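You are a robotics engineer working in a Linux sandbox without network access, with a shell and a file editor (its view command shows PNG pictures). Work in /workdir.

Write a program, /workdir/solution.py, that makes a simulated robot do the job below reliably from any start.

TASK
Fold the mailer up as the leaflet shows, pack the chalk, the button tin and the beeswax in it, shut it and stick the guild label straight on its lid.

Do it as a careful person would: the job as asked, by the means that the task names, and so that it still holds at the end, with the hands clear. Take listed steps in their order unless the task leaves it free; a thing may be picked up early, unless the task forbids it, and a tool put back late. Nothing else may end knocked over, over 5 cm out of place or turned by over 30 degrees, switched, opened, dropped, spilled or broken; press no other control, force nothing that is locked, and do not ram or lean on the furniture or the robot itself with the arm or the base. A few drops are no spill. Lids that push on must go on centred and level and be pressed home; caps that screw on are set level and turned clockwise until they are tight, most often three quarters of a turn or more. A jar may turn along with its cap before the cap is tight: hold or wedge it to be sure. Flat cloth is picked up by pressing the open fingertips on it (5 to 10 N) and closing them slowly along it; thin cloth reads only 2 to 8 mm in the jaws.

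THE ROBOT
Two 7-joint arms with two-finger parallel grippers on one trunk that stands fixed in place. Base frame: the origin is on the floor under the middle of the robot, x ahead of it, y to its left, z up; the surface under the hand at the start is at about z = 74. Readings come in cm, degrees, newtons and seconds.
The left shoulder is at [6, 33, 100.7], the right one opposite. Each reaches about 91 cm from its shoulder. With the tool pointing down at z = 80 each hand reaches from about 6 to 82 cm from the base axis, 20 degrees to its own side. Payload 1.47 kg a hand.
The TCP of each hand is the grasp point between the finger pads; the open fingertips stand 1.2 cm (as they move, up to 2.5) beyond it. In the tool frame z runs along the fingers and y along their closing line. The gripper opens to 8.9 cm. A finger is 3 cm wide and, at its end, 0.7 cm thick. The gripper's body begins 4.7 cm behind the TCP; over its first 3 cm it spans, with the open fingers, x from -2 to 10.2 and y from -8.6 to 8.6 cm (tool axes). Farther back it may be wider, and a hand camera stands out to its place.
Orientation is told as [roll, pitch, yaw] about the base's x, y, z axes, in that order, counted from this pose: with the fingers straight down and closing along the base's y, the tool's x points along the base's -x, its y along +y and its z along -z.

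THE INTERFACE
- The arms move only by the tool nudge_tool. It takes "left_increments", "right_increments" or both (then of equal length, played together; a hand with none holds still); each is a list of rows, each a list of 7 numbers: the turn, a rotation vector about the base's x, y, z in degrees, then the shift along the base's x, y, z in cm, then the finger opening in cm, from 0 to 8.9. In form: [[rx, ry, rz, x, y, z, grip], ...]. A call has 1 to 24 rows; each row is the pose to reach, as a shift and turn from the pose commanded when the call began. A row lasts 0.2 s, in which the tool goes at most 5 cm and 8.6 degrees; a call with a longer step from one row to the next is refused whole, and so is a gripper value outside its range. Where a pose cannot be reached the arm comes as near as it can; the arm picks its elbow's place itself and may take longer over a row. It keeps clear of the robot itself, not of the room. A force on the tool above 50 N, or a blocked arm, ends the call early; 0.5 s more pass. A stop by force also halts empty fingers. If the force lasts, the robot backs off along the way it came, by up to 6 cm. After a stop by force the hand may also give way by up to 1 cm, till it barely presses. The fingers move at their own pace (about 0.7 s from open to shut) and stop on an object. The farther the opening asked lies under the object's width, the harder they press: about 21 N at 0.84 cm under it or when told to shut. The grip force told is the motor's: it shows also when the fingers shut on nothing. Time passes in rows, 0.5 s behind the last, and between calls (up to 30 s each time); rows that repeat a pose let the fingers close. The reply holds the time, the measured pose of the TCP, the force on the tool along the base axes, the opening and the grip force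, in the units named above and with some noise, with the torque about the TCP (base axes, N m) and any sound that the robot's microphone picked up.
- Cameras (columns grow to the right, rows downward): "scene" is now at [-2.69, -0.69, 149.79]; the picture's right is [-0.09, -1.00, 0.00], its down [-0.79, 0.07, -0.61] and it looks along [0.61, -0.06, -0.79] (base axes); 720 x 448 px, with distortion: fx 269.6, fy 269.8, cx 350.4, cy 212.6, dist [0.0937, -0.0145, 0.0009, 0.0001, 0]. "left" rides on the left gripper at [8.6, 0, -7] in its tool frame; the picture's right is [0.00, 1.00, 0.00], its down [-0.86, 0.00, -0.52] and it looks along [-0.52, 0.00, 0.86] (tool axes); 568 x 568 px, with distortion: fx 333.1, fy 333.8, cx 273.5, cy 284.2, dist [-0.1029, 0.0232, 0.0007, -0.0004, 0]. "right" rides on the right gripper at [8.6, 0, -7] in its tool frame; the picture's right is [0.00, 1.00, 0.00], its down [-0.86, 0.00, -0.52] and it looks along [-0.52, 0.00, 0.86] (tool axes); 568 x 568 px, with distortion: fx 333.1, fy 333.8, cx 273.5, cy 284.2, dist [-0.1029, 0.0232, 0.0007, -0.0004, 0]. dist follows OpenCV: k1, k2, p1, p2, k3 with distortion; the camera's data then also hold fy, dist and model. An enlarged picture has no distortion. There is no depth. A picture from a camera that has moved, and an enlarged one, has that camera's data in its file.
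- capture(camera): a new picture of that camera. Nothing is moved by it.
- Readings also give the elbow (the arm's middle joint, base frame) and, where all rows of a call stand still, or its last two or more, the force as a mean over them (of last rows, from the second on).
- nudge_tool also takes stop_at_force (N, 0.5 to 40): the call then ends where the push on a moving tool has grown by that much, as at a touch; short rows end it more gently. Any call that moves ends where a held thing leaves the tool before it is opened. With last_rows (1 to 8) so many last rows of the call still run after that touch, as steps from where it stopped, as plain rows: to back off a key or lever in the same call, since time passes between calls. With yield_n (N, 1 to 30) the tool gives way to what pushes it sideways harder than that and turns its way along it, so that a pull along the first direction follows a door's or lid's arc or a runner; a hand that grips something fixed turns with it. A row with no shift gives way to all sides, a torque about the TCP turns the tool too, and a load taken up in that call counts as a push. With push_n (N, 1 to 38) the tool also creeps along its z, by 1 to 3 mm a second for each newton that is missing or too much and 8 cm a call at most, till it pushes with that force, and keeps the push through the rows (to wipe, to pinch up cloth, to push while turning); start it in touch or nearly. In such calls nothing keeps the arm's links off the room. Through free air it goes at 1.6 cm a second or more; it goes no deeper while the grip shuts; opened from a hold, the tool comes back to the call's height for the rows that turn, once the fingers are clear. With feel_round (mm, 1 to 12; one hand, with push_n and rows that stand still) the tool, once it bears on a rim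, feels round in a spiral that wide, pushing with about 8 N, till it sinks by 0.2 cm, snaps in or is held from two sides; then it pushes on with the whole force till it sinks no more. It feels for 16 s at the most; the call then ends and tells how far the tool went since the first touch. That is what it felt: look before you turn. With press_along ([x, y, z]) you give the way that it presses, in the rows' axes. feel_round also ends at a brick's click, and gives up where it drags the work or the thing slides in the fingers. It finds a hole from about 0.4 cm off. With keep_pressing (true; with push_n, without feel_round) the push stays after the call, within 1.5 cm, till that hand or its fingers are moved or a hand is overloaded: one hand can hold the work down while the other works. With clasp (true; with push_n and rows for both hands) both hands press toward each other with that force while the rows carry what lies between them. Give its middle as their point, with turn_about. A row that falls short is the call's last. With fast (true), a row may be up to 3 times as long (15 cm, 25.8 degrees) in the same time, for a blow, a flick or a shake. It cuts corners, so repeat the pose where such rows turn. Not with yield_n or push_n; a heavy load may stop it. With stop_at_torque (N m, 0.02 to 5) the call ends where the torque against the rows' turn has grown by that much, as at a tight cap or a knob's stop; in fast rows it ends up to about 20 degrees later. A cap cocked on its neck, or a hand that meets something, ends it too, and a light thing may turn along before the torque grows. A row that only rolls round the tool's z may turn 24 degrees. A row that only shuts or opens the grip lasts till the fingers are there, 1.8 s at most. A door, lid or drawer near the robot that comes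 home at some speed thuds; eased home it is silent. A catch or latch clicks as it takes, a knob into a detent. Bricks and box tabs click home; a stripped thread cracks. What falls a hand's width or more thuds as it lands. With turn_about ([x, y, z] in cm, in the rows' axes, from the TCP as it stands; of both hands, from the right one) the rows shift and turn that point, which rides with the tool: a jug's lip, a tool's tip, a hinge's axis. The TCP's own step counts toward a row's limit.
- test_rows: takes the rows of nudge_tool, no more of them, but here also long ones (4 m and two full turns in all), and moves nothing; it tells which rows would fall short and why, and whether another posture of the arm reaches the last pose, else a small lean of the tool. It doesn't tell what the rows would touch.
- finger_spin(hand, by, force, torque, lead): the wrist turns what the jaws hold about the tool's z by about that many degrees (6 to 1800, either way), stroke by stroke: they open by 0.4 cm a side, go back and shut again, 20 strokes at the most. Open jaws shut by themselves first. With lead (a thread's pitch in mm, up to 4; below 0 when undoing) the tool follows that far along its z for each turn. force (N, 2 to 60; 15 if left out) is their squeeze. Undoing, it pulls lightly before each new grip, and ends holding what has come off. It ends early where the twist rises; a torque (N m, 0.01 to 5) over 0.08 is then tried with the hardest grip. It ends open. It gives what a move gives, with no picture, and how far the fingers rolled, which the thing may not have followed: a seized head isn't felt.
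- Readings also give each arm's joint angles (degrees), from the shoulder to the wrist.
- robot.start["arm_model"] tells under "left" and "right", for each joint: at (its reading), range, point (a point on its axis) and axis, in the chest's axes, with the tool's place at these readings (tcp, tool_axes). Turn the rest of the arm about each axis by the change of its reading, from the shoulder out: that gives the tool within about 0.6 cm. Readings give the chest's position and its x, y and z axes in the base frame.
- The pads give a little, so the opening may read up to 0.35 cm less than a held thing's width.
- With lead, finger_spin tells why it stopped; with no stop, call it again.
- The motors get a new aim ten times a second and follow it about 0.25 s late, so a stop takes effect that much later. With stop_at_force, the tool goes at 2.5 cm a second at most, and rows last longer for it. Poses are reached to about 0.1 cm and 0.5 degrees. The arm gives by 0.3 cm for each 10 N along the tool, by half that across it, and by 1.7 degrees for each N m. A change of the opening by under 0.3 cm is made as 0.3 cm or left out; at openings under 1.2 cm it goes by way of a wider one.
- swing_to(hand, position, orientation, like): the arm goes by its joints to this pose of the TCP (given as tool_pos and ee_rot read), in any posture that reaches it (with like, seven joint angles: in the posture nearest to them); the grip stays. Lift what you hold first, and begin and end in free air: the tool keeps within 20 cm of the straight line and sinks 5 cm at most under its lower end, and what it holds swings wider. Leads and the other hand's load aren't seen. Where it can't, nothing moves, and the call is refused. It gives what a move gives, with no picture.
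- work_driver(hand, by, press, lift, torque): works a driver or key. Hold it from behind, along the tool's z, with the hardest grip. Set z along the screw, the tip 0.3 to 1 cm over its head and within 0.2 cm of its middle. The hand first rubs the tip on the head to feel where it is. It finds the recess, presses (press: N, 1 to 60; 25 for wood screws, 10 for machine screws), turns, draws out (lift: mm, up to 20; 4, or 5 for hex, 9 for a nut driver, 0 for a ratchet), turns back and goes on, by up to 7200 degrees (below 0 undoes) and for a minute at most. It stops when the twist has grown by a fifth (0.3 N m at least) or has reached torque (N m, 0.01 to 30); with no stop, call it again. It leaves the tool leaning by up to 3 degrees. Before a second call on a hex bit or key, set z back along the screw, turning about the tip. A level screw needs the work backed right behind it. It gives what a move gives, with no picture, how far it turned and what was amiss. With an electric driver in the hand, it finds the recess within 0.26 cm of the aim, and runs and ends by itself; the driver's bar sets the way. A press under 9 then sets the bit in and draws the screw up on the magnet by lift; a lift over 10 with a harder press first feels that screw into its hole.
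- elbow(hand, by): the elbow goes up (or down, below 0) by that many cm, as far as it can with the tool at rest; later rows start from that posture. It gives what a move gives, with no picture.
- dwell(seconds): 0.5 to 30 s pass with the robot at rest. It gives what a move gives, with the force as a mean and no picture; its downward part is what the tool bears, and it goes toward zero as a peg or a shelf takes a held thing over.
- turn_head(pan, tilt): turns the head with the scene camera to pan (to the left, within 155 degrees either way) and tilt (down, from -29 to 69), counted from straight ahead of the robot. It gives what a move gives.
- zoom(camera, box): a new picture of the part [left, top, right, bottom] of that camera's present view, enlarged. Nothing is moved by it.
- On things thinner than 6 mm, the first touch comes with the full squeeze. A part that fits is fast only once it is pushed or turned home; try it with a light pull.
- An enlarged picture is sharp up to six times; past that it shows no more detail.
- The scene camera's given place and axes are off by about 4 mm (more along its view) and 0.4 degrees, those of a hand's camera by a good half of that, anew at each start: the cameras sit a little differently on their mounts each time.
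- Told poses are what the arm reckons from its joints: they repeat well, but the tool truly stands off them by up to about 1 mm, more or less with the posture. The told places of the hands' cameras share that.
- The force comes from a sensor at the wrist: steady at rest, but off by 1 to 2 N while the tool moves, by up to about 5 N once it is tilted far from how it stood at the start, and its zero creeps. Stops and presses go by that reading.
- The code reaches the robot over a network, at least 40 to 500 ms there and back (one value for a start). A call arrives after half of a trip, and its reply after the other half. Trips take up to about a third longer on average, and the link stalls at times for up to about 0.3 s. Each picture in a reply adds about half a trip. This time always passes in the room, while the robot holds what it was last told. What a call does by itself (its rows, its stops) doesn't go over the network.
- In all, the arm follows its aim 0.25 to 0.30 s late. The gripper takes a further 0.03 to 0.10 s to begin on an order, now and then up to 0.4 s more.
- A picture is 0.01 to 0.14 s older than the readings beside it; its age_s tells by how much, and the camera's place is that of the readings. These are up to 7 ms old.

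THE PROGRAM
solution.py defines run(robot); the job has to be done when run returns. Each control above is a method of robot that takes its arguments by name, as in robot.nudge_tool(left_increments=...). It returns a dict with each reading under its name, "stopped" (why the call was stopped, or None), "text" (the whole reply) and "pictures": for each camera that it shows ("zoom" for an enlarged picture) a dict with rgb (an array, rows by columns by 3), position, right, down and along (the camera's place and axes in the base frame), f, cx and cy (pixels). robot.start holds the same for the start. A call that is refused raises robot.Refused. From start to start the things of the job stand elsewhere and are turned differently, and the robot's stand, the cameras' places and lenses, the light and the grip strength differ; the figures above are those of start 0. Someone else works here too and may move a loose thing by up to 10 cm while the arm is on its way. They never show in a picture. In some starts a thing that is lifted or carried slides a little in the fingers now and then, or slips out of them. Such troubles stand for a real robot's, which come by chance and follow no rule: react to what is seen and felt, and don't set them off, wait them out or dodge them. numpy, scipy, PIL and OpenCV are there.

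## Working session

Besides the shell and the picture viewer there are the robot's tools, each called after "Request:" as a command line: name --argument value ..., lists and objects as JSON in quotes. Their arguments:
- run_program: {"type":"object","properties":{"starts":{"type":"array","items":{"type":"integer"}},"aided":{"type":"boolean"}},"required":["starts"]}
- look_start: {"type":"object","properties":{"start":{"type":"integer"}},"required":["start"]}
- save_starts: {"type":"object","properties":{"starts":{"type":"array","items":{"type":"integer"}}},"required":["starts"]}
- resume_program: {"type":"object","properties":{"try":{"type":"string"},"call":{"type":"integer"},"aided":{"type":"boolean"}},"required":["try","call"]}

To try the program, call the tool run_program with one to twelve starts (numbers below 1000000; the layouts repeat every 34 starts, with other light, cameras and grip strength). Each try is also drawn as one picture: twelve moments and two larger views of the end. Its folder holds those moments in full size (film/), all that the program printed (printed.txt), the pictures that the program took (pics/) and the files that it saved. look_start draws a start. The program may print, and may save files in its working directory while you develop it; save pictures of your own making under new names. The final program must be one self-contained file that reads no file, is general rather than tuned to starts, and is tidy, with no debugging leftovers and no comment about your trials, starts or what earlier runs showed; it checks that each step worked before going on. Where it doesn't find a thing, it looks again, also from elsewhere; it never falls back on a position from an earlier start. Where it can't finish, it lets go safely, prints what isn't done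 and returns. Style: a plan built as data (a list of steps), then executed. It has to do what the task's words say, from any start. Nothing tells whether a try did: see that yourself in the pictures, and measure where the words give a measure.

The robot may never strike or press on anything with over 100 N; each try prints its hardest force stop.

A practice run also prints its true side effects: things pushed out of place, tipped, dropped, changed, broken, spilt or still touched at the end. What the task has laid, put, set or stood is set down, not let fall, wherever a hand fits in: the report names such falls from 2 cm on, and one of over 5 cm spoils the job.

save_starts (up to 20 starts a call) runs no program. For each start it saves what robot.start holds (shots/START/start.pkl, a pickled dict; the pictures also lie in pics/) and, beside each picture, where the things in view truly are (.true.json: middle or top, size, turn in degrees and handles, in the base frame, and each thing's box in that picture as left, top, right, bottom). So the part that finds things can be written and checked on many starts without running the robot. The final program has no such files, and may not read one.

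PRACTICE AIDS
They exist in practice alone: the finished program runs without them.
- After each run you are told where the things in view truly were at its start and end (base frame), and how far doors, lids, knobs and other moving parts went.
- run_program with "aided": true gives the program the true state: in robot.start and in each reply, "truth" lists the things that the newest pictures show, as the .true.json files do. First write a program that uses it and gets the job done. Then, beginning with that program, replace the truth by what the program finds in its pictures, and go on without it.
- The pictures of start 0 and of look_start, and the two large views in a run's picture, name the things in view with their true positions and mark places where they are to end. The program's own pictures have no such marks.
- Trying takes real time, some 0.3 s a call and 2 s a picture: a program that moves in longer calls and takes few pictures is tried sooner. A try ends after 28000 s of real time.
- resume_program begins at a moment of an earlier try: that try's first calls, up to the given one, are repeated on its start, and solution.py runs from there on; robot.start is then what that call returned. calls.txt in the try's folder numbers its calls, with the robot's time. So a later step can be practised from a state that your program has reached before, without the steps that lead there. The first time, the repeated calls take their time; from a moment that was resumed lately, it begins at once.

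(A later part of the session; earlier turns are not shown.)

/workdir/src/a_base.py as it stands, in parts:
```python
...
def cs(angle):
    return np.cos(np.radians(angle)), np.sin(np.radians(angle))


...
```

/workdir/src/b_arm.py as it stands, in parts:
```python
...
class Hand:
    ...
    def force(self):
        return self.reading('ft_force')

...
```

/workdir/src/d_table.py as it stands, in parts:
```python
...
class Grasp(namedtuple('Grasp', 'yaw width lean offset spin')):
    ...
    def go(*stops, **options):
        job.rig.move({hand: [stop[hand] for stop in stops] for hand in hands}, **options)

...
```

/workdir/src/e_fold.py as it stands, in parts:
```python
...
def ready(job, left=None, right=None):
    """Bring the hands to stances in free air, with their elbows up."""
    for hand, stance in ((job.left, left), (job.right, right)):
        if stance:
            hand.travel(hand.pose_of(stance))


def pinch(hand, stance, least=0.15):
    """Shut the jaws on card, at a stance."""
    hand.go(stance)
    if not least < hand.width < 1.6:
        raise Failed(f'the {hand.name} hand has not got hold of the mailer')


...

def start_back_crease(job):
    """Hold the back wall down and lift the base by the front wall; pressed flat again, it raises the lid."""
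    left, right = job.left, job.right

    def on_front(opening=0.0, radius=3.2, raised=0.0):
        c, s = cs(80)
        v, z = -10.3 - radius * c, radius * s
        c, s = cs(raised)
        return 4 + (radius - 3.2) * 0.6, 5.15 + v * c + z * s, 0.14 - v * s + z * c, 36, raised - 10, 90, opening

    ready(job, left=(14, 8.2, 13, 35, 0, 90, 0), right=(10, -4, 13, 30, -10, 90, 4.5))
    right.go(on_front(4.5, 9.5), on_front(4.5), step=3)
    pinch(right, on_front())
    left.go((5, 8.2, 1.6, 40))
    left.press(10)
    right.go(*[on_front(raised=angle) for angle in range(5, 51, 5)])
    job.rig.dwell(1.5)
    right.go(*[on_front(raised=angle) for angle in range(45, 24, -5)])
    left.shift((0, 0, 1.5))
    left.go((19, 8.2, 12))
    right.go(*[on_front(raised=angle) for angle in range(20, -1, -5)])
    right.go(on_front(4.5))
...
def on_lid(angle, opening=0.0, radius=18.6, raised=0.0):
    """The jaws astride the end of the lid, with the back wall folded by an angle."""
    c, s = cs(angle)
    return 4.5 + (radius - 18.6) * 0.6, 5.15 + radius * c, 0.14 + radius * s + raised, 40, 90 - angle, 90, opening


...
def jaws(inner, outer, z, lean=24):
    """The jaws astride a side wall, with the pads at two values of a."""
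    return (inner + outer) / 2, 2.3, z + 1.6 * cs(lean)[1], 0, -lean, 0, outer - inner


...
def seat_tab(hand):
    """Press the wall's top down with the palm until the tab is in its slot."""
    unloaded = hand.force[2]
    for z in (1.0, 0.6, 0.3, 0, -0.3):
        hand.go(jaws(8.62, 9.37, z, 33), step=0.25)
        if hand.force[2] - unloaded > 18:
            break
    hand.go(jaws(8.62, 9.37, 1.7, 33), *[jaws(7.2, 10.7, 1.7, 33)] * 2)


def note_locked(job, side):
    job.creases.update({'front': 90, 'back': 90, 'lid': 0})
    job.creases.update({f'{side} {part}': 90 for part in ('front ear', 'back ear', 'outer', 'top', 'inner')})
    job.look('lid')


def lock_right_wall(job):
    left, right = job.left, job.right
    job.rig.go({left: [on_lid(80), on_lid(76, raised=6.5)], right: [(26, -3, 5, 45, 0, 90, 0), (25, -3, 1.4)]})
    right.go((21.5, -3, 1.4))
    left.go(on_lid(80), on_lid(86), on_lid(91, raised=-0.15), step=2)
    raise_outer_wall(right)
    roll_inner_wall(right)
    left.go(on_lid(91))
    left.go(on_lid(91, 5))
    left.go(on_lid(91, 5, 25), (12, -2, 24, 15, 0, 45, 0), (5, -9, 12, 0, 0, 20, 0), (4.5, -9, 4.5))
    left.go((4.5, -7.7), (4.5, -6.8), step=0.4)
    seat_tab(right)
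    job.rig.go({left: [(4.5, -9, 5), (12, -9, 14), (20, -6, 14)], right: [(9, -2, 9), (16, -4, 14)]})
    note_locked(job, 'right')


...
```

```bash
cd /workdir; awk '/^== 6/,/^== 7/' runs/067_start2/log.txt | cut -c1-260; echo; cat dev/steps.py | head -130
```

```text
== 6 roll the right wall in and lock it call 142
143 t318 nu lock_right_wall:2  l(4.54,9.60,24.68) F(-0,0,-1) w0.28 r(24.95,-3.02,1.40) F(0,0,-0) w0.00 bw=72 lbe=-6 rfe=80 tf=-2
144 t319 nu lock_right_wall:3  r(21.43,-3.03,1.37) F(0,0,-0) w0.00 bw=72 lbe=-6 rbe=80 rfe=80 tf=-2
145 t322 nu lock_right_wall:4  l(4.48,4.90,18.79) F(0,0,2) w0.28 lbe=-6 rbe=80 rfe=80 riw=5 row=11 rwt=6
146 t327 nu raise_outer_wall:8  r(11.05,2.27,11.38) F(1,0,-0) w0.00 bw=88 lid=2 rbe=89 rfe=88 riw=5 row=84 rwt=6
147 t330 nu roll_inner_wall:7  r(10.30,2.36,11.20) F(-0,0,2) w5.60 bw=89 lid=2 rbe=90 rfe=90 riw=10 row=90 rwt=19
148 t333 nu roll_inner_wall:8  r(7.26,2.25,6.27) F(1,0,2) w5.60 bw=89 lid=2 rbe=90 rfe=94 riw=42 row=90 rwt=61
149 t336 nu roll_inner_wall:9  r(7.90,2.17,1.75) F(1,1,2) w3.16 bw=89 fw=77 rbe=89 rfe=91 riw=94 row=89 rwt=63
150 t338 nu roll_inner_wall:11  r(9.01,2.24,1.46) F(1,-1,-0) w0.92 bw=89 lid=2 rbe=90 rfe=90 riw=118 row=90 rwt=61
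151 t340 nu lock_right_wall:7  l(4.57,4.84,18.76) F(0,1,4) w0.28 bw=89 lid=2 rbe=90 rfe=90 riw=120 row=90 rwt=59
152 t341 nu lock_right_wall:8  l(4.43,4.74,18.46) F(-0,0,-0) w5.01 bw=89 rbe=90 rfe=90 riw=120 row=90 rwt=59
153 t346 nu lock_right_wall:9  l(4.53,-9.13,4.45) F(0,0,-0) w0.00 bw=89 fw=79 lfe=-10 rbe=90 rfe=90 riw=120 row=90 rwt=59
154 t348 nu lock_right_wall:10  l(4.64,-6.91,4.25) F(2,-5,1) w0.00 bw=89 fw=79 lfe=-10 rbe=90 rfe=90 riw=120 row=90 rwt=60
155 t349 nu seat_tab:4  r(9.29,2.67,2.21) F(5,4,10) w1.09 bw=89 fw=79 lfe=-10 rbe=90 rfe=90 riw=120 row=90 rwt=60
156 t351 nu seat_tab:4  r(9.22,2.74,2.15) F(5,4,16) w1.09 bw=89 fw=80 lfe=-10 rbe=90 rfe=90 riw=119 row=90 rwt=61
157 t352 nu seat_tab:4  r(9.15,2.79,2.07) F(5,4,19) w1.09 bw=89 fw=80 lfe=-10 rbe=90 rfe=90 riw=117 row=90 rwt=63
158 t354 nu seat_tab:7  r(8.95,2.31,2.49) F(0,0,-0) w3.47 bw=84 fw=81 lfe=-10 rbe=89 rfe=89 riw=105 row=89 rwt=52
159 t357 nu lock_right_wall:12  l(19.98,-5.92,14.02) F(0,0,0) w0.00 r(16.00,-4.02,14.04) F(-0,1,-1) w3.53 bw=82 fw=82 rbe=89 rfe=89 riw=100 row=88 rwt=46
  see mailer: err [ 4.9 -0.2] 14.5 [43.4 -8.6] -80.5 {'lid': -52} misfit 33.6 | bw=82 fw=82 rbe=89 rfe=89 riw=100 row=88 rwt=46
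== 7 fold the left ears in call 160

def rebox(g):
    g.cap('scene'); g.B=true_box(g); print('box',g.B.c[:2],round(g.B.yaw,1),g.angles())
def pad_v(a,v,z,T,G,s):
    "inner pad edge of the finger on side s (along v) at (v,z); body leans T to that side"
    c,n=cs(T); return (a,v-s*G/2*c,z+G/2*n,0,s*T,90,G)
def pad_a(a,v,z,T,G,spin=0):
    c,n=cs(T); return (a-G/2*c,v,z+G/2*n,T,0,spin,G)
def on_front(th,G=0,r=3.2,base=0,dz=0):
    "finger tips on the front wall (folded th) with the base raised by base about the back hinge"
    c,s=cs(th); v,z=-10.3-r*c,r*s; C,S=cs(base)
    return (4+(r-3.2)*.6,5.15+v*C+z*S,.14-v*S+z*C+dz,36,th-90+base,90,G)
def pinch_front(g,Hd,th=80):
    Hd.go(on_front(th,4.5,9.5),on_front(th,4.5),step=3); Hd.go(on_front(th)); Hd.rep('pinched front'); print(g.r[Hd.h+'_width'])
def release_front(g,Hd,th=80):
    Hd.go(on_front(th)); Hd.go(on_front(th,4.5)); Hd.go(on_front(th,4.5,10))
def set_back(g,W,Hd,top=50):
    W.press(10)
    Hd.go(*[on_front(80,base=b) for b in range(5,top+1,5)]); Hd.rep('base up'); g.dwell(1.5)
    Hd.go(*[on_front(80,base=b) for b in range(top-5,24,-5)]); Hd.rep('base back')
    W.unpress(1.5); W.go((19,8.2,12)); Hd.go(*[on_front(80,base=b) for b in range(20,-1,-5)]); hint(g,bw=25); Hd.rep('base down')
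def fold_front(g,W,top=143):
    a=4
    def face(v,z,t): c,s=cs(t); return (a,v-.65*c,z-.65*s,0,-t,90,0)
    def arc(th,r,t): c,s=cs(th); return face(-5.15-r*c-.14*s,.14+r*s-.14*c,t)
    def cam(th,d,t,pre=0):
        c,s=cs(th); C,S=cs(t); r=6.1-pre; return face(-5.15-r*c-.14*s+d*S-.62*C,.14+r*s-.14*c-d*C-.62*S,t)
    W.go((a,-14.5,4,0,-28,90,0),cam(0,3.2,28,-1.2))
    W.go(cam(0,3.2,28,0),cam(0,3.1,28,.3),cam(4,2.9,28,.3),cam(10,2.7,28,.3),cam(20,2.4,28,.3),cam(30,2.1,28,.2),step=.6); hint(g,fw=30); W.rep('front 30')
    W.go(cam(40,1.8,27),cam(50,1.8,26),cam(60,1.8,25),*[arc(t,4.5,25) for t in (70,80,90,100,110)],arc(120,4.5,30),arc(130,4.5,35),arc(top,4.5,35),step=1); hint(g,fw=top); W.rep('front over')
    g.dwell(3); hint(g,fw=83); W.go(arc(120,4.7,30),arc(100,4.7,25),arc(80,4.7,25),(a,-9,5),(a,-10,14,0,0)); W.rep('front done')
def fold_back(g,W,top=155):
    a=2
    def edge(th,d=2.8): c,s=cs(th); return pad_v(a,5.15+21.55*c,21.55*s-d,0,8.9,1)
    def arc(th,r,t): c,s=cs(th); C,S=cs(t); return (a,5.15+r*c+.14*s+.65*C,.14+r*s-.14*c-.65*S,0,t,90,0)
    W.go(pad_v(a,26.6,8,0,8.9,1),pad_v(a,26.6,3.6,0,8.9,1)); W.rep('behind')
    W.go(*[edge(t) for t in range(18,110,10)],step=3); hint(g,bw=100); W.rep('back 100')
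    hint(g,bw=52); W.go(*[edge(t) for t in (95,80,65,52)],pad_v(5,21.8,15,0,8.9,1),pad_v(5,21.8,19.5,0,8.9,1),(5,22.3,18.5,0,-3,90,0),(5,22.3,18.5),(5,22.5,12.5,0,0)); W.rep('behind again')
    W.go(*[(a,5.15+21.55*cs(t)[0]+1.27,21.55*cs(t)[1]-2.8) for t in (48,55,65,75,85)],arc(95,18.7,0),arc(105,18.7,5),arc(115,18.5,10),arc(120,16,15),arc(122,4.8,20),step=3); hint(g,bw=122); W.rep('back 122'); need(g,bw=110)
    W.go(arc(132,4.6,20),arc(142,4.6,20),arc(top,4.6,20),step=1); hint(g,bw=145); W.rep('back over')
    g.dwell(3); hint(g,bw=125); W.go(arc(140,4.7,20),arc(125,4.8,20),arc(121,16,15),arc(115,18.5,10),arc(100,18.7,0),arc(80,18.7,0),(a,11,25)); hint(g,bw=82); W.rep('back done')
def on_lid(th,G=0,r=18.6,dz=0):
    c,s=cs(th); return (4.5+(r-18.6)*.6,5.15+r*c,.14+r*s+dz,40,90-th,90,G)
def pinch_lid(g,Hd,th=80):
    Hd.go(on_lid(th,7,24),on_lid(th,7),step=3); Hd.go(on_lid(th)); Hd.go(on_lid(77,dz=-.1)); hint(g,bw=77); Hd.rep('lid held'); print(g.r[Hd.h+'_width'])
def release_lid(g,Hd,th=84):
    Hd.go(on_lid(th)); Hd.go(on_lid(th,5)); Hd.go(on_lid(th,5,25)); hint(g,bw=82)
def ear(g,W,s,top=150,wall=80):
    "s=-1 front ear, +1 back ear"
    z=2.1 if s<0 else 1.85; r=3.3; hv=5.15+z*cs(wall)[0]
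    def at(e):
        c,n=cs(e); side=np.clip((90-e)/15,-1,1); lv=0 if s<0 else -np.interp(e,[30,100],[0,14+(wall-77)*1.1])
        return (9+r*c+.14*n+1.1,s*(hv-r*n+.14*c+.65*side),z,np.interp(e,[45,110],[48,46]) if s>0 else 42,lv,90,0)
    q=at(0); name=W.h[0]+('fe' if s<0 else 'be')
    W.go((17,s*2,7,*q[3:]),(18,s*9,6),(q[0],s*9,z))
    hint(g,**{name:top}); W.go(*[at(e) for e in range(0,top+1,15)]); W.rep('ear over')
    g.dwell(3); hint(g,**{name:84}); W.go(*[at(e) for e in (135,115,95,75)],(15,s*2.5,3),(17,s*2,7)); W.rep('ear done'); need(g,**{name:60})
def on_side(G=0,tilt=0,dz=0):
    "jaws astride a locked side wall, the box tilted about that wall's foot"
    c,s=cs(tilt); return (9.46-.47*c+3.3*s,-.5,.47*s+3.3*c+dz,tilt,-20,0,G)
def outer_up(g,W):
    n=W.h[0]
    def edge(th,d=2.4):
        t=np.interp(th,[15,60],[45,0]); o=np.interp(t,[0,8],[1.27,1.6]); c,s=cs(th); C,S=cs(t); f=np.interp(th,[55,88],[0,1])
        return (9.3+13*c-d*S+o*C,-1.6*(1-t/45)*(1-f)+2.3*f,max(.14+13*s-d*C-o*S,1.4)+.65*f,t,-24*f,t*2,0)
    W.go(*[edge(t) for t in (20,25,30,37,45,52,60,70,80,88)],step=2); hint(g,**{n+'ow':90,n+'wt':15,n+'iw':10}); W.rep('outer up'); need(g,**{n+'ow':60})
V=2.3
def jaw(ai,ao,z,T=24): return ((ai+ao)/2,V,z+1.6*cs(T)[1],0,-T,0,ao-ai)
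def roll_side(g,W):
    n=W.h[0]
    def roll(p,G,r=4.3): c,s=cs(p); ai=9.95-.65*cs(max(0,90-p))[0]-r*s+.14*c; return jaw(ai,ai+G,6.3+.65*max(c,0)+r*c+.14*s)
    W.go(roll(10,0),roll(30,0),roll(30,2.8),roll(30,5.6),roll(30,5.6),step=1.5)
    W.go(roll(45,5.6),roll(60,5.6),roll(75,5.6),jaw(4.6,10.2,6.6),jaw(4.5,10.1,5.6),step=1); hint(g,**{n+'wt':60,n+'iw':45}); W.rep('inner level')
    W.go(jaw(4.6,9.8,4.6),jaw(4.9,9.6,3.4),jaw(5.3,9.5,2.2),jaw(5.8,9.5,1.2),jaw(6.3,9.5,.8),step=.6); W.rep('down'); print(chain(g,n),g.r[W.h+'_width'],g.r[W.h+'_grasp_force'])
    W.go(jaw(7.2,9.5,.8),jaw(7.9,9.5,.9),*[jaw(8.62,9.37,.9)]*3,step=.5); hint(g,**{n+'wt':90,n+'iw':90}); W.rep('snug'); print(chain(g,n),g.r[W.h+'_width'],g.r[W.h+'_grasp_force'])
def seat(g,W):
    n=W.h[0]
    for z in (1.0,.6,.3,0,-.3):
        W.go(jaw(8.62,9.37,z,33),step=.25); W.rep(f'z {z}'); print(chain(g,n))
        if W.F()[2]>25: break
    W.go(jaw(8.62,9.37,1.7,33),*[jaw(7.2,10.7,1.7,33)]*2); W.rep('open'); print(chain(g,n))
def ear2(g,W,s,top=150,wall=90,lean=(70,-5,100),z=4.3):
    hv=5.15+z*cs(wall)[0]
    def at(e,back=0): c,n=cs(e); return touch((9+3.3*c+(.14+back)*n,s*(hv-3.3*n+(.14+back)*c),z),(n,s*c,0),*lean)
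    q=at(0,2); name=W.h[0]+('fe' if s<0 else 'be')
    W.go((17,s*2,7,*lean,0),(17,q[1],q[2]+.5),q)
    hint(g,**{name:top}); W.go(*[at(e) for e in range(0,top+1,15)]); W.rep('ear over')
    g.dwell(3); hint(g,**{name:84}); W.go(*[at(e) for e in (135,115,95,75)],(15,s*2.5,4)); W.rep('ear done'); need(g,**{name:60})
def on_rim(G=0,dz=0,out=0): return (8.99,-1.6-.57*out,4.6+.82*out+dz,0,-35,0,G)
def hold_rim(g,Hd):
    Hd.go(on_rim(3,6),on_rim(3)); Hd.go(on_rim()); Hd.go(on_rim(dz=-.3)); Hd.rep('rim held'); print(g.r[Hd.h+'_width'])
def free_rim(g,Hd):
    Hd.go(on_rim(),on_rim(3),on_rim(3)); Hd.go(on_rim(3,0,7))
def on_tuck(th,G=0,out=0,la=55):
    c,s=cs(th); C,S=cs(la); r=2.4+out*C
    return (4.5+out*S,5.15-r*s,16.2+r*c,la,-th,270,G)
def tuck(g,W,top=110):
    W.go(on_tuck(0,5,8)); W.tidy(); W.go(on_tuck(0,5)); W.go(on_tuck(0,.35),on_tuck(0,.35)); W.rep('forked')
    for th in (30,60,85,top):
        n=int(-W.now()[4]+.5); hint(g,tuck=th); W.go(*[on_tuck(t,.35) for t in np.linspace(n,th,6)[1:]]); W.rep(f'tuck {th}'); print(np.round(g.r[W.h+'_joint angles']))
    g.dwell(2); hint(g,tuck=58); W.go(*[on_tuck(t,.35) for t in np.linspace(top,58,8)[1:]],on_tuck(58,3),on_tuck(58,3),on_tuck(58,3,7)); W.rep('tuck done')
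def wing(g,W,G=1.5,z=11.4,la=65):
    n=W.h[0]+'lw'
    def at(e,r,back=0): c,s=cs(e); q=touch((8.2+r*c+(.14+back)*s,5.15-r*s+(.14+back)*c,z),(s,c,0),la,0,90); return (q[0],q[1],z,*q[3:])
    def jaws(a,vf,vr): return (a+1.6*cs(la)[0],(vf+vr)/2,z,la,0,90,vr-vf)
    W.go((17,5,z+3,la,0,90,0),(17,8,z+2),at(0,4.5,1.5))
    hint(g,**{n:60}); W.go(at(0,4.5),at(15,4.5),at(30,4.4),at(45,4.2),at(60,4),step=1.2); W.rep('wing 60')
    W.go(jaws(10.3,2.3,5.8),jaws(10.3,2.3,5.8),jaws(8.3,2,5.8),step=1); W.rep('wing 90')
    hint(g,**{n:135}); W.go(jaws(6.5,2.3,5.6),jaws(5,2.4,5.4),step=1); W.rep('wing 135')
    hint(g,**{n:160}); W.go(jaws(5,3.1,5.3),jaws(5,5.3-G,5.3),jaws(5,5.3-G,5.3)); W.rep('wing over'); g.dwell(2); W.rep('')
    hint(g,**{n:88}); W.go(jaws(5,2.4,5.7),jaws(5,2.4,5.7),jaws(8,2,5.8),jaws(14,2,5.8),step=1.5); W.rep('wing done')
def vee(ph,th,d1,d2,a=3):
    c,s=cs(ph); e=A(-c,s); nl=A(s,c); C=A(5.15,6.24)+9.96*e; c,s=cs(th); t=e*c-nl*s; nt=nl*c+e*s
    P1=C-d1*e+.14*nl; P2=C+d2*t+.14*nt; m=(P1+P2)/2; d=P1-P2
    return (a,m[0],m[1],0,-np.degrees(np.arctan2(d[1],d[0])),90,np.linalg.norm(d))
def on_top(ph,d1=3,G=5,a=3,dz=0):
    c,s=cs(ph); r=9.96-d1
    return (a,5.15-r*c+.14*s-G/2,6.24+r*s+.14*c+dz,0,0,90,G)
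def shut(g,W):
    W.go((3,3.6,23,0,0,90,4.6)); W.tidy(); W.go((3,3.9,19.5,0,0,90,4)); hint(g,tuck=90); W.go((3,3.5,16.3,0,0,90,4.4),step=1); W.rep('tuck 90')
    hint(g,tuck=112); W.go(vee(90,112,1.7,4.3),step=1); W.rep('tuck 112')
    def v(ph): return vee(ph,*[np.interp(ph,[27,60,90],y) for y in ([120,116,112],[3.3,3.2,1.7],[3,3.8,4.3])])
    for ph in ((82,75,67),(60,52,45),(38,32,26)):
        hint(g,lid=90-ph[-1]); W.go(*map(v,ph),step=1); W.rep(f'lid {ph[-1]}')
    look(g,'in',g.B(0,0,4),16)
    W.go(on_top(25,3.3),step=1); W.rep('top'); W.go(on_top(15),on_top(8),step=.7); W.rep('8'); W.go(on_top(3),on_top(0),step=.4); W.rep('0')
    W.go(on_top(0,dz=-.3),step=.2); W.rep('pressed'); g.dwell(2); W.go(on_top(0,dz=2),on_top(0,dz=9),step=1); W.rep('let go')
def edge(F,v,z,pitch,G,side=1,u=0):
    R=F.R@frame(A(0,cs(pitch)[0],-cs(pitch)[1]),(side,0,0)); return F(u,v,z)-R[:,2]*tip_len(G),R,G
```

```bash
cd /workdir; ls runs | tail -30
```

```text
048_start36
049_start36
050_start36
051_start36
052_start36
053_start36
054_start36
055_start36
056_start36
057_start36
058_start36
059_start36
060_start36
061_start36
062_start36
063_start36
064_start10
064_start13
064_start20
064_start22
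065_start18
065_start2
065_start33
065_start4
066_start1
066_start14
066_start2
067_start1
067_start14
067_start2
```

```bash
cd /workdir; tail -32 runs/039_start36/printed.txt | cut -c1-260; cat dev/dry | head -150
```

```text
released [8.99, 2.34, 3.02] F [ 0.1 -0.   3.6] bw=91 fw=80 llw=1 lid=1 rfe=90 riw=116 rlw=1 row=90 rwt=64 [45.8, 1.3, 74.1] -89.0 0
   chain 90.2 64.1 115.7 tab a=8.69 z=0.28 0.92 6.4 [('back wall', 90.6), ('front wall', 79.8)]
front [8.97, 2.33, 3.02] F [-0.5  0.1  3.4] bw=90 fw=80 lfe=-17 lid=1 rfe=90 riw=116 rlw=1 row=90 rwt=64 [45.9, 1.4, 74.1] -89.0 0
   chain 90.2 63.9 115.9 tab a=8.70 z=0.28 0.92 7.3 [('front wall', 80.3), ('back wall', 90.5)]
pushed [8.96, 2.34, 3.02] F [-0.5  0.1  3.7] bw=90 fw=90 lfe=-17 lid=0 rfe=90 riw=116 rlw=1 row=90 rwt=64 [45.9, 1.4, 74.2] -89.0 0
   chain 90.3 63.9 115.9 tab a=8.70 z=0.28 0.92 6.6 [('front wall', 89.8), ('back wall', 90.3)]
z 2.3 [8.91, 2.43, 2.64] F [ 0.9 -1.5 10.7] bw=90 fw=90 lfe=-17 lid=0 rfe=90 riw=116 rlw=1 row=90 rwt=64 [45.9, 1.4, 74.1] -89.0 0
   chain 90.3 64.2 115.6 tab a=8.69 z=0.28 0.92 7.2 [('front wall', 89.7), ('back wall', 90.2)]
z 1.8 [8.91, 2.45, 2.37] F [ 2.  -2.  15.1] bw=90 fw=90 lfe=-17 lid=0 rfe=90 riw=109 rlw=1 row=90 rwt=71 [45.9, 1.4, 74.1] -89.0 0
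   chain 90.1 70.9 109.2 tab a=8.70 z=0.21 0.92 6.9 [('front wall', 89.7), ('back wall', 90.2)]
   >>  heard: click
z 1.4 [8.9, 2.43, 2.24] F [ 1.9 -3.4 20.7] bw=90 fw=90 lfe=-17 lid=0 rfe=90 riw=100 rlw=1 row=90 rwt=81 [45.9, 1.4, 74.2] -89.0 0
   chain 89.8 80.7 99.7 tab a=8.70 z=0.10 0.96 7.2 [('front wall', 89.6), ('back wall', 90.0)]
z 1.1 [8.87, 2.44, 2.12] F [ 3.3 -5.2 27.2] bw=90 fw=90 lfe=-17 lid=0 rfe=90 riw=91 rlw=1 row=90 rwt=89 [45.9, 1.4, 74.2] -89.0 0
   chain 89.8 89.2 91.3 tab a=8.70 z=0.00 0.96 7.4 [('front wall', 89.6), ('back wall', 90.0)]
z 0.8 [8.85, 2.44, 2.04] F [ 4.4 -6.5 32.4] bw=90 fw=90 lfe=-17 lid=0 rfe=90 riw=87 rlw=1 row=90 rwt=93 [45.9, 1.4, 74.2] -89.0 0
   chain 89.9 93.4 87.0 tab a=8.69 z=-0.05 0.96 7.6 [('front wall', 89.6), ('back wall', 90.0)]
open 1.5 [8.96, 2.31, 2.5] F [-1.1  0.2 -0.3] bw=90 fw=90 lfe=-17 low=1 lid=0 rfe=89 riw=87 rlw=1 row=90 rwt=92 [45.9, 1.4, 74.1] -90.0 0
   chain 89.5 92.3 87.0 tab a=8.57 z=-0.03 1.48 0.0 [('front wall', 90.1), ('back wall', 89.9)]
open 3.5 [8.96, 2.34, 2.52] F [-1.3  0.2 -0.2] bw=90 fw=90 lfe=-17 low=1 lid=0 rfe=89 riw=87 rlw=1 row=90 rwt=92 [45.9, 1.4, 74.1] -90.0 0
   chain 89.5 92.3 87.0 tab a=8.57 z=-0.03 3.48 0.0 [('front wall', 90.1), ('back wall', 89.9)]
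box [45.9  1.4] -89.5 fw=90 lfe=-17 llw=1 low=1 lid=0 rfe=89 riw=87 rlw=1 row=90 rwt=92
#!/usr/bin/env python3
"dry layouts first last : kinematic dry run with vision replaced by the truth"
import sys,pickle,os,time; sys.path.insert(0,'/workdir/dev')
import v, geo, numpy as np
from layouts import layout
S=v.src(''); globals().update(S)
EDGE=[38,43,38,38,38,43,38,38,38,43,38,38,43,38,38,38,38,38,43,38,38,38,38,43,43,38,38,43,38,38,38,38,38,38]
VERB=os.environ.get('V')
class Fake:
    class Refused(Exception): pass
    def __init__(s,i):
        st=s.st=pickle.load(open(f'/workdir/shots/{i}/start.pkl','rb')); s.k={h:geo.Kin(st['arm_model'][h],vec(0,0,100.71)) for h in geo.H}; s.q={h:np.radians(st[h+'_joint angles']) for h in geo.H}
        s.p={h:[vec(*st[h+'_tool_pos']),geo.rpy(st[h+'_ee_rot']),8.87] for h in geo.H}; s.t=0; s.n=0; s.start=s.reply(); s.start['arm_model']=st['arm_model']; s.low={h:[] for h in geo.H}; s.notes=[]
    def reply(s):
        r=dict(clock=s.t,stopped=None,text=''); r['chest position']=[0,0,100.71]
        for h in geo.H: r.update({h+'_tool_pos':list(s.p[h][0]),h+'_ee_rot':list(geo.to_rpy(s.p[h][1])),h+'_width':s.p[h][2]+.8*(s.p[h][2]>2.9 or s.p[h][2]==0),h+'_ft_force':[0,0,0],h+'_grasp_force':20,h+'_joint angles':list(np.degrees(s.q[h]))})
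        return r
    def where(s):
        f=sys._getframe(2); st=[]
        while f:
            if '/src/' in f.f_code.co_filename and 'b_arm' not in f.f_code.co_filename: st.append(f'{f.f_code.co_name}:{f.f_lineno}')
            f=f.f_back
        return st[0] if st else ''
    def check(s,w,hs):
        bs={h:geo.world(*s.p[h]) for h in geo.H}; cl={h:geo.cloud(bs[h]) for h in geo.H}
        def low(k,x): w[k]=min(w.get(k,x),x)
        if norm(s.p['left'][0]-s.p['right'][0])<45: low('hh',min(geo.dist(bs['left'],*cl['right']),geo.dist(bs['right'],*cl['left'])))
        for h in hs:
            X,N=cl[h]; m=~np.isin(N,('pad','back'))&(X[:,0]>s.edge); 
            if m.any(): i=X[m,2].argmin(); low(h[0]+'table',(round(float(X[m][i,2]-74),1)+.6,str(N[m][i])))
            if s.tag!='take': d=np.abs(s.feeder.local(X)-(0,0,3.8))-(6,5.9,3.8); d=np.linalg.norm(np.maximum(d,0),axis=1); low(h[0]+'feeder',(round(float(d.min()),1),str(N[d.argmin()])))
            if s.card and X[:,2].min()<100: P=np.vstack([np.einsum('ab,bc->ac',W[len(c)],c) for c in folded(s.job.creases)]); low(h[0]+'card',geo.dist(bs[h],s.job.box.world(P),None,()))
            if s.tag=='fold' and s.job.box: s.low[h].append(s.job.box.local(X[X[:,2]<82.5])); s.by.setdefault(h[0]+s.where2(),[]).append(s.low[h][-1])
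    card=False; by={}
    def where2(s): return s.where()
    def say(s,w):
        w={a:b for a,b in w.items() if a.upper()[1:]==a[1:] or b[0]<(2 if a=='hh' else 1)}
        if w: s.notes.append(f'   {s.where()} '+' '.join(f'{a}{b}' for a,b in w.items()))
    def nudge_tool(s,**k):
        hs=[h for h in geo.H if h+'_increments' in k]; p0={h:list(s.p[h]) for h in hs}; w={}; n=len(k[hs[0]+'_increments']); assert n<=24
        for i in range(n):
            for h in hs:
                r=k[h+'_increments'][i]; p=p0[h][0]+r[3:6]; R=Rotation.from_rotvec(r[:3],degrees=True).as_matrix()@p0[h][1]
                assert norm(p-s.p[h][0])<=5.001 and norm(rotvec(R@s.p[h][1].T))<8.6
                s.p[h]=[p,R,r[6]]; q,e=s.k[h].track(p,R,s.q[h]); mg=np.degrees(np.minimum(q-s.k[h].lim[:,0],s.k[h].lim[:,1]-q)); j=np.degrees(np.abs(q-s.q[h]).max()); s.q[h]=q
                if e>6e-3: w[h[0]+'REACH']=(round(float(e*30),1),)
                if mg.min()<4: w[h[0]+'JOINT']=(int(mg.argmin()+1),round(mg.min()))
                if j>40: w[h[0]+'JUMP']=(round(j),)
            if i%3==0 or i==n-1: s.check(w,hs)
        s.t+=n*.2+.7; s.n+=1; s.say(w); return s.reply()
    def swing_to(s,hand,position,orientation,like):
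        q0=s.q[hand]; w={}; s.card=s.job.box is not None and bool(s.job.creases)
        for t in np.linspace(0,1,8)[1:]: s.p[hand][:2]=s.k[hand].fk(q0+(np.radians(like)-q0)*t)[:2]; s.check(w,[hand])
        s.card=False; s.p[hand][:2]=[vec(*position),geo.rpy(orientation)]; s.q[hand]=np.radians(like); s.t+=3; s.n+=1; s.say({'SW'+a if 0 else a:b for a,b in w.items()}); return s.reply()
    def dwell(s,seconds): s.t+=seconds+.5; s.n+=1; return s.reply()
rs=np.random.RandomState(0); W={n:np.vstack([np.eye(n),rs.dirichlet(np.ones(n)*.3,80)]) for n in range(6,30)}
def one(i,first,last):
    T=layout(i); f=Fake(i); job=f.job=Job(f); f.edge=job.edge=EDGE[i]; t=T['guild label']; lab=Place(t['centre'],t['yaw']); f.feeder=Place(lab(0,5.3),lab.yaw)
    job.rig.box=Place(T['mailer']['centre'],T['mailer']['yaw']); job.loose={n:Place(T[n]['centre'],T[n]['yaw']) for n in ITEMS}
    if 'leaflet' in T: t=T['leaflet']; lf=Place(t['centre'],t['yaw']); leaf=lf.world(prism([(-20,-11.5),(20,-11.5),(20,20),(-20,20)],0,0))
    else: a,b={1:((89,8),(94,-35)),6:((82.5,10.5),(76,-30)),7:((84,16),(87,-25)),11:((89,3),(85,-38)),20:((83,23),(88,-19)),31:((87,17),(85,-27))}.get(i,((f.edge+46,12),(f.edge+46,-28))); leaf=prism([a,b,(100,b[1]),(100,a[1])],0,0)
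    job.room=distances(covered([f.feeder.world(prism(oblong(12,11.8),0,0)),leaf]))
    job.survey=job.hands_aside
    def look(*free,limit=0): pass
    job.look=look; job.find=lambda n,first=None: lab if n=='label' else job.loose[n]; job.rig.close_up=lambda *a: None; Hand.picture=lambda s:None
    S['find_thing']=lambda p,n,w=1: job.find(n); S['finger_error']=lambda *a:np.zeros(3); S['see_label']=lambda job,p,*a:p
    class PP: axes=0
    Hand.picture=lambda s:PP
    sl=S.setdefault('_sl',S['slide_mailer']); pa=S.setdefault('_pa',S['put_aside'])
    def slide(job,d,places): f.notes.append(f'  slide {d} '+' > '.join(f'{p.origin[0]:.0f},{p.origin[1]:.0f},{wrap(p.yaw):.0f}' for p in (places[0],places[len(places)//2],places[-1]))); return sl(job,d,places)
    def aside(job,n,need): a=job.loose[n].origin; pa(job,n,need); f.notes.append(f'  park {n} {a[:2].round()} > {job.loose[n].origin[:2].round()}')
    S['slide_mailer']=slide; S['put_aside']=aside
    if first>1: job.bench=job.rig.box=choose_bench(job); f.tag='take'; job.hands_aside()
    for k,step in list(enumerate(PLAN))[first:last]:
        f.tag='take' if step.what=='take the label' else 'fold' if 2<=k<=8 or 12<=k<=15 else ''
        if step.what=='take the label':
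            rd=Hand.reading; cnt=[0]
            def reading(s,key):
                x=rd(s,key); fn=sys._getframe(2)
                if key=='ft_force' and fn.f_code.co_name=='take_label': cnt[0]+=1; return x-lab.axes[:,1]*5*(cnt[0]==6)
                return x*0 if key=='width' else x
            Hand.reading=reading
        try: step.action(job,*step.arguments)
        except Failed as e: f.notes.append(f'   FAILED {step.what}: {e}'); break
        finally:
            if step.what=='take the label': Hand.reading=rd
    print(i,'bench',job.bench and job.bench.origin[:2],'t',round(f.t),'calls',f.n); last=None
    for n in f.notes:
        if n!=last: print(n)
        last=n
    return f
if __name__=='__main__':
    L=eval(sys.argv[1]); 
    for i in ([L] if isinstance(L,int) else L): f=one(i,int(sys.argv[2]),int(sys.argv[3]))
    pickle.dump({k:np.vstack(x) for k,x in f.by.items()},open('/tmp/sweep.pkl','wb'))
    if VERB:
        for h in geo.H:
            X=np.vstack(f.low[h])
            for z in (2.3,8.2): Y=X[X[:,2]<z]; print(h,z,[(v0,round(float(np.abs(Y[(Y[:,1]>=v0)&(Y[:,1]<v0+4),0]).max()))) for v0 in range(-24,32,4) if ((Y[:,1]>=v0)&(Y[:,1]<v0+4)).any()])
```

```bash
cd /workdir; python3 - <<'E'
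import re
p='src/e_fold.py'; s=open(p).read()
old=s[s.index("def start_back_crease"):s.index("    left.go((5, 8.2, 1.6, 40))")]
new='''def on_front(opening=0.0, radius=3.2, raised=0.0, angle=80):
    """The jaws astride the front wall, folded by an angle, with the base raised about the back crease."""
    c, s = cs(angle)
    v, z = -10.3 - radius * c, radius * s
    c, s = cs(raised)
    return (4 + (radius - 3.2) * 0.6, 5.15 + v * c + z * s, 0.14 - v * s + z * c,
            36, raised + angle - 90, 90, opening)


def start_back_crease(job):
    """Hold the back wall down and lift the base by the front wall; pressed flat again, it raises the lid."""
    left, right = job.left, job.right
    ready(job, left=(14, 8.2, 13, 35, 0, 90, 0), right=(10, -4, 13, 30, -10, 90, 4.5))
    right.go(on_front(4.5, 9.5), on_front(4.5), step=3)
    pinch(right, on_front())
'''
s=s.replace(old,new)
old=s[s.index("    left.go(on_lid(91, 5, 25), (12, -2, 24"):s.index("    note_locked(job, 'right')")]
new='''    left.go(on_lid(91, 5, 25), (12, -2, 22, 36, -5), on_front(4.5, 9.5), on_front(4.5))
    pinch(left, on_front())
    left.go(on_front(angle=86), on_front(angle=92), turn=2)
    seat_tab(right)
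    left.go(on_front(angle=90), *[on_front(4.5, angle=90)] * 2)
    job.rig.go({left: [on_front(4.5, 10, angle=90), (20, -6, 14)], right: [(9, -2, 9), (16, -4, 14)]})
'''
s=s.replace(old,new)
s=s.replace('''    for z in (1.0, 0.6, 0.3, 0, -0.3):
        hand.go(jaws(8.62, 9.37, z, 33), step=0.25)
        if hand.force[2] - unloaded > 18:''','''    for z in (1.0, 0.6, 0.3, 0, -0.3, -0.6):
        hand.go(jaws(8.62, 9.37, z, 33), step=0.25)
        if hand.force[2] - unloaded > 23:''')
open(p,'w').write(s)
E
dev/dry 2 6 9; dev/mk 'RESUME="/workdir/runs/067_start2/state6.pkl"'
```

```text
2 bench [46.  2.] t 116 calls 62
built
```

Request:
resume_program --try "runs/067_start2" --call 142 --aided true

```text
start 2: the program ran to its end; ended at 373 s after 28 calls; force stops 0; side effects: none; picture: runs/068_start2/film.png
truly, at the start (base frame, cm): mailer middle [52.9, 1.6, 74.1], turned -90.0 degrees; chalk middle [74.9, 25.7, 74.8], turned -118.0 degrees; mailer inside top [53.3, 1.6, 74.3], turned -90.0 degrees; button tin middle [59.6, 41.2, 74.8], turned 105.0 degrees; beeswax middle [65.1, 22.5, 74.8], turned -157.0 degrees; guild label middle [55.4, -39.6, 81.6], turned -74.0 degrees; mailer right inner wall middle [52.7, -17.5, 74.1], turned to -0.0 degrees (shut 90.0, open 0.0); mailer right wall top middle [52.7, -14.2, 74.1], turned to -0.0 degrees (shut 90.0, open 0.0); mailer right outer wall middle [52.8, -10.8, 74.1], turned to -0.0 degrees (shut 90.0, open 0.0); mailer right back ear middle [60.8, -9.7, 74.1], turned to 0.0 degrees (shut 90.0, open 0.0); label feeder middle [60.5, -38.1, 77.7], turned -74.0 degrees; mailer right front ear middle [44.7, -9.6, 74.1], turned to -0.0 degrees (shut 90.0, open 0.0); mailer left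 inner wall middle [53.0, 20.7, 74.1], turned to -0.0 degrees (shut 90.0, open 0.0); mailer right lid wing middle [69.0, -9.0, 74.1], turned to 0.0 degrees (shut 90.0, open 0.0); mailer left wall top middle [53.0, 17.4, 74.1], turned to -0.0 degrees (shut 90.0, open 0.0); mailer left outer wall middle [53.0, 14.0, 74.1], turned to -0.0 degrees (shut 90.0, open 0.0)
truly, at the end (base frame, cm): mailer middle [39.2, -5.4, 74.1], turned -87.0 degrees; chalk middle [72.3, 29.8, 74.8], turned -138.0 degrees; mailer inside top [39.6, -5.4, 74.3], turned -87.0 degrees; button tin middle [59.6, 41.2, 74.8], turned 105.0 degrees; beeswax middle [63.4, 30.3, 74.8], turned -77.0 degrees; guild label middle [55.4, -39.6, 81.6], turned -74.0 degrees; mailer right lid wing middle [47.8, -15.4, 84.9], turned to 0.0 degrees (shut 90.0, open 0.0); mailer tuck flap middle [49.1, -4.8, 92.3], turned to 0.9 degrees (shut 90.0, open 0.0); mailer right inner wall middle [39.7, -15.7, 80.6], turned to 71.4 degrees (shut 90.0, open 0.0); mailer right wall top middle [39.9, -18.5, 79.3], turned to 38.3 degrees (shut 90.0, open 0.0); mailer right front ear middle [36.4, -14.9, 77.3], turned to 81.1 degrees (shut 90.0, open 0.0); mailer lid middle [47.2, -4.9, 84.9], turned to 0.7 degrees (shut 90.0, open 0.0); mailer right outer wall middle [39.8, -16.6, 76.6], turned to 51.6 degrees (shut 90.0, open 0.0); mailer right back ear middle [43.5, -14.5, 77.5], turned to 80.1 degrees (shut 90.0, open 0.0); mailer front wall middle [33.7, -5.7, 77.2], turned to 83.3 degrees (shut 90.0, open 0.0); mailer back wall middle [45.1, -5.1, 77.1], turned to 74.4 degrees (shut 90.0, open 0.0)
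truly, parts that move: mailer right inner wall turns from 90 (shut) to 0 (open) degrees: -0 at the start, -0 to 120.5 on the way, 71.4 at the end; mailer right wall top turns from 90 (shut) to 0 (open) degrees: -0 at the start, -0 to 70.3 on the way, 38.3 at the end; mailer right outer wall turns from 90 (shut) to 0 (open) degrees: -0 at the start, -0.2 to 90.4 on the way, 51.6 at the end; mailer right back ear turns from 90 (shut) to 0 (open) degrees: 0 at the start, -19.6 to 140 on the way, 80.1 at the end; mailer right front ear turns from 90 (shut) to 0 (open) degrees: -0 at the start, -26.6 to 143.7 on the way, 81.1 at the end; mailer left inner wall turns from 90 (shut) to 0 (open) degrees: -0 at the start, -0 to -0 on the way, 0 at the end; mailer right lid wing turns from 90 (shut) to 0 (open) degrees: 0 at the start, 0 to 0 on the way, 0 at the end; mailer left wall top turns from 90 (shut) to 0 (open) degrees: -0 at the start, -0 to -0 on the way, 0 at the end
Trouble on trying to roll the right wall in and lock it: the mailer has not taken the shape it should have
FAILED at 6 roll the right wall in and lock it call 170
```

```bash
cd /workdir; cut -c1-260 runs/068_start2/log.txt; ls runs/068_start2 runs/068_start2/film
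```

```text
== 6 roll the right wall in and lock it call 142
143 t318 nu lock_right_wall:2  l(4.56,9.65,24.70) F(-0,0,-1) w0.28 r(24.99,-3.08,1.42) F(0,0,-0) w0.00 bw=72 lbe=-6 rfe=80 tf=-2
144 t319 nu lock_right_wall:3  r(21.50,-3.08,1.41) F(-0,0,-0) w0.00 bw=72 lbe=-6 rbe=80 rfe=80 tf=-2
145 t321 nu lock_right_wall:4  l(4.51,4.86,18.78) F(-0,1,2) w0.28 lbe=-6 rbe=80 rfe=80 riw=5 row=11 rwt=6
146 t326 nu raise_outer_wall:8  r(11.05,2.22,11.34) F(1,0,-0) w0.00 bw=88 lid=3 rbe=89 rfe=88 riw=5 row=84 rwt=6
147 t329 nu roll_inner_wall:7  r(10.32,2.41,11.19) F(0,0,2) w5.60 bw=89 lid=2 rbe=90 rfe=89 riw=10 row=90 rwt=20
148 t332 nu roll_inner_wall:8  r(7.24,2.28,6.34) F(1,1,2) w5.60 bw=89 lid=2 rbe=90 rfe=94 riw=42 row=90 rwt=60
149 t335 nu roll_inner_wall:9  r(7.86,2.16,1.91) F(2,1,5) w3.08 bw=89 fw=77 rbe=90 rfe=93 riw=94 row=90 rwt=64
150 t337 nu roll_inner_wall:11  r(9.04,2.22,1.46) F(1,-0,-3) w0.95 bw=89 lid=2 rbe=90 rfe=90 riw=118 row=90 rwt=62
151 t338 nu lock_right_wall:7  l(4.52,4.91,18.78) F(1,1,4) w0.28 bw=89 lid=2 rbe=90 rfe=90 riw=120 row=90 rwt=59
152 t340 nu lock_right_wall:8  l(4.35,4.84,18.44) F(-0,0,-0) w4.96 bw=89 rbe=90 rfe=90 riw=120 row=90 rwt=59
153 t343 nu lock_right_wall:9  l(4.03,-5.77,3.15) F(-0,0,0) w4.68 bw=89 fw=79 lfe=-10 rbe=90 rfe=90 riw=120 row=90 rwt=59
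154 t345 nu lock_right_wall:10  l(4.04,-5.72,3.36) F(-1,-1,0) w0.31 bw=89 fw=79 lfe=-10 rbe=90 rfe=90 riw=120 row=90 rwt=60
155 t347 nu lock_right_wall:11  l(4.00,-5.14,3.60) F(1,-8,6) w0.81 bw=89 fw=79 lfe=-10 rbe=90 rfe=90 riw=120 row=90 rwt=60
156 t349 nu seat_tab:4  r(8.97,2.39,2.00) F(-0,4,6) w0.95 bw=88 fw=91 lfe=-10 rbe=90 rfe=90 riw=114 row=90 rwt=66
157 t350 nu seat_tab:4  r(8.95,2.43,1.91) F(1,3,14) w0.95 bw=88 fw=91 lfe=-10 rbe=90 rfe=90 riw=113 row=90 rwt=67
158 t352 nu seat_tab:4  r(8.89,2.49,1.88) F(1,3,18) w0.95 bw=88 fw=91 lfe=-10 rbe=90 rfe=90 riw=112 row=90 rwt=68
159 t353 nu seat_tab:4  r(8.85,2.56,1.79) F(3,1,23) w0.92 bw=88 fw=91 lfe=-10 rbe=90 rfe=90 riw=110 row=90 rwt=70
160 t354 nu seat_tab:4  r(8.83,2.60,1.76) F(6,0,28) w0.95 bw=88 fw=91 lfe=-10 rbe=90 rfe=90 riw=110 row=90 rwt=70
161 t356 nu seat_tab:7  r(8.88,2.24,2.50) F(-2,-0,0) w3.53 bw=84 fw=90 lfe=-10 rbe=89 rfe=89 riw=106 row=89 rwt=57
162 t358 nu lock_right_wall:13  l(3.95,-5.09,3.32) F(0,0,-0) w4.48 bw=84 fw=86 lfe=-10 rbe=89 rfe=89 riw=100 row=88 rwt=54
163 t361 nu lock_right_wall:14  l(20.01,-5.96,13.99) F(-0,0,-0) w4.48 r(15.97,-4.00,13.99) F(0,0,-0) w3.53 bw=84 fw=85 rbe=89 rfe=89 riw=95 row=87 rwt=48
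  see mailer: err [ 4.55 -0.1 ] 12.6 [42.95 -8.5 ] -79.4 {'lid': -50} misfit 32.4 | bw=84 fw=85 rbe=89 rfe=89 riw=95 row=87 rwt=48
165 t364 nu let_go:7  l(20.19,-5.95,14.33) F(-0,0,-0) w6.47 bw=84 fw=85 rbe=89 rfe=89 riw=95 row=87 rwt=48
166 t366 nu let_go:8  l(24.29,-6.00,19.97) F(0,0,-0) w6.47 bw=84 fw=85 rbe=89 rfe=89 riw=95 row=87 rwt=48
167 t368 nu let_go:9  l(30.24,-5.85,27.97) F(0,0,-1) w6.47 bw=84 fw=85 rbe=89 rfe=89 riw=95 row=87 rwt=48
168 t369 nu let_go:7  r(15.94,-4.12,14.21) F(0,0,-0) w5.52 bw=75 fw=83 rbe=80 rfe=81 riw=71 row=52 rwt=38
169 t371 nu let_go:8  r(15.95,-8.02,20.07) F(0,1,-0) w5.52 bw=74 fw=83 rbe=80 rfe=81 riw=71 row=52 rwt=38
170 t372 nu let_go:9  r(22.01,-8.21,28.10) F(0,0,0) w5.52 bw=74 fw=83 rbe=80 rfe=81 riw=71 row=52 rwt=38
runs/068_start2:
calls.txt
film
film.png
log.txt
p164_look.pkl
pics
printed.txt
solution.py
state6.pkl

runs/068_start2/film:
00_0s.png
01_20s.png
02_52s.png
03_69s.png
04_86s.png
05_117s.png
06_142s.png
07_180s.png
08_216s.png
09_258s.png
10_326s.png
11_373s.png
```

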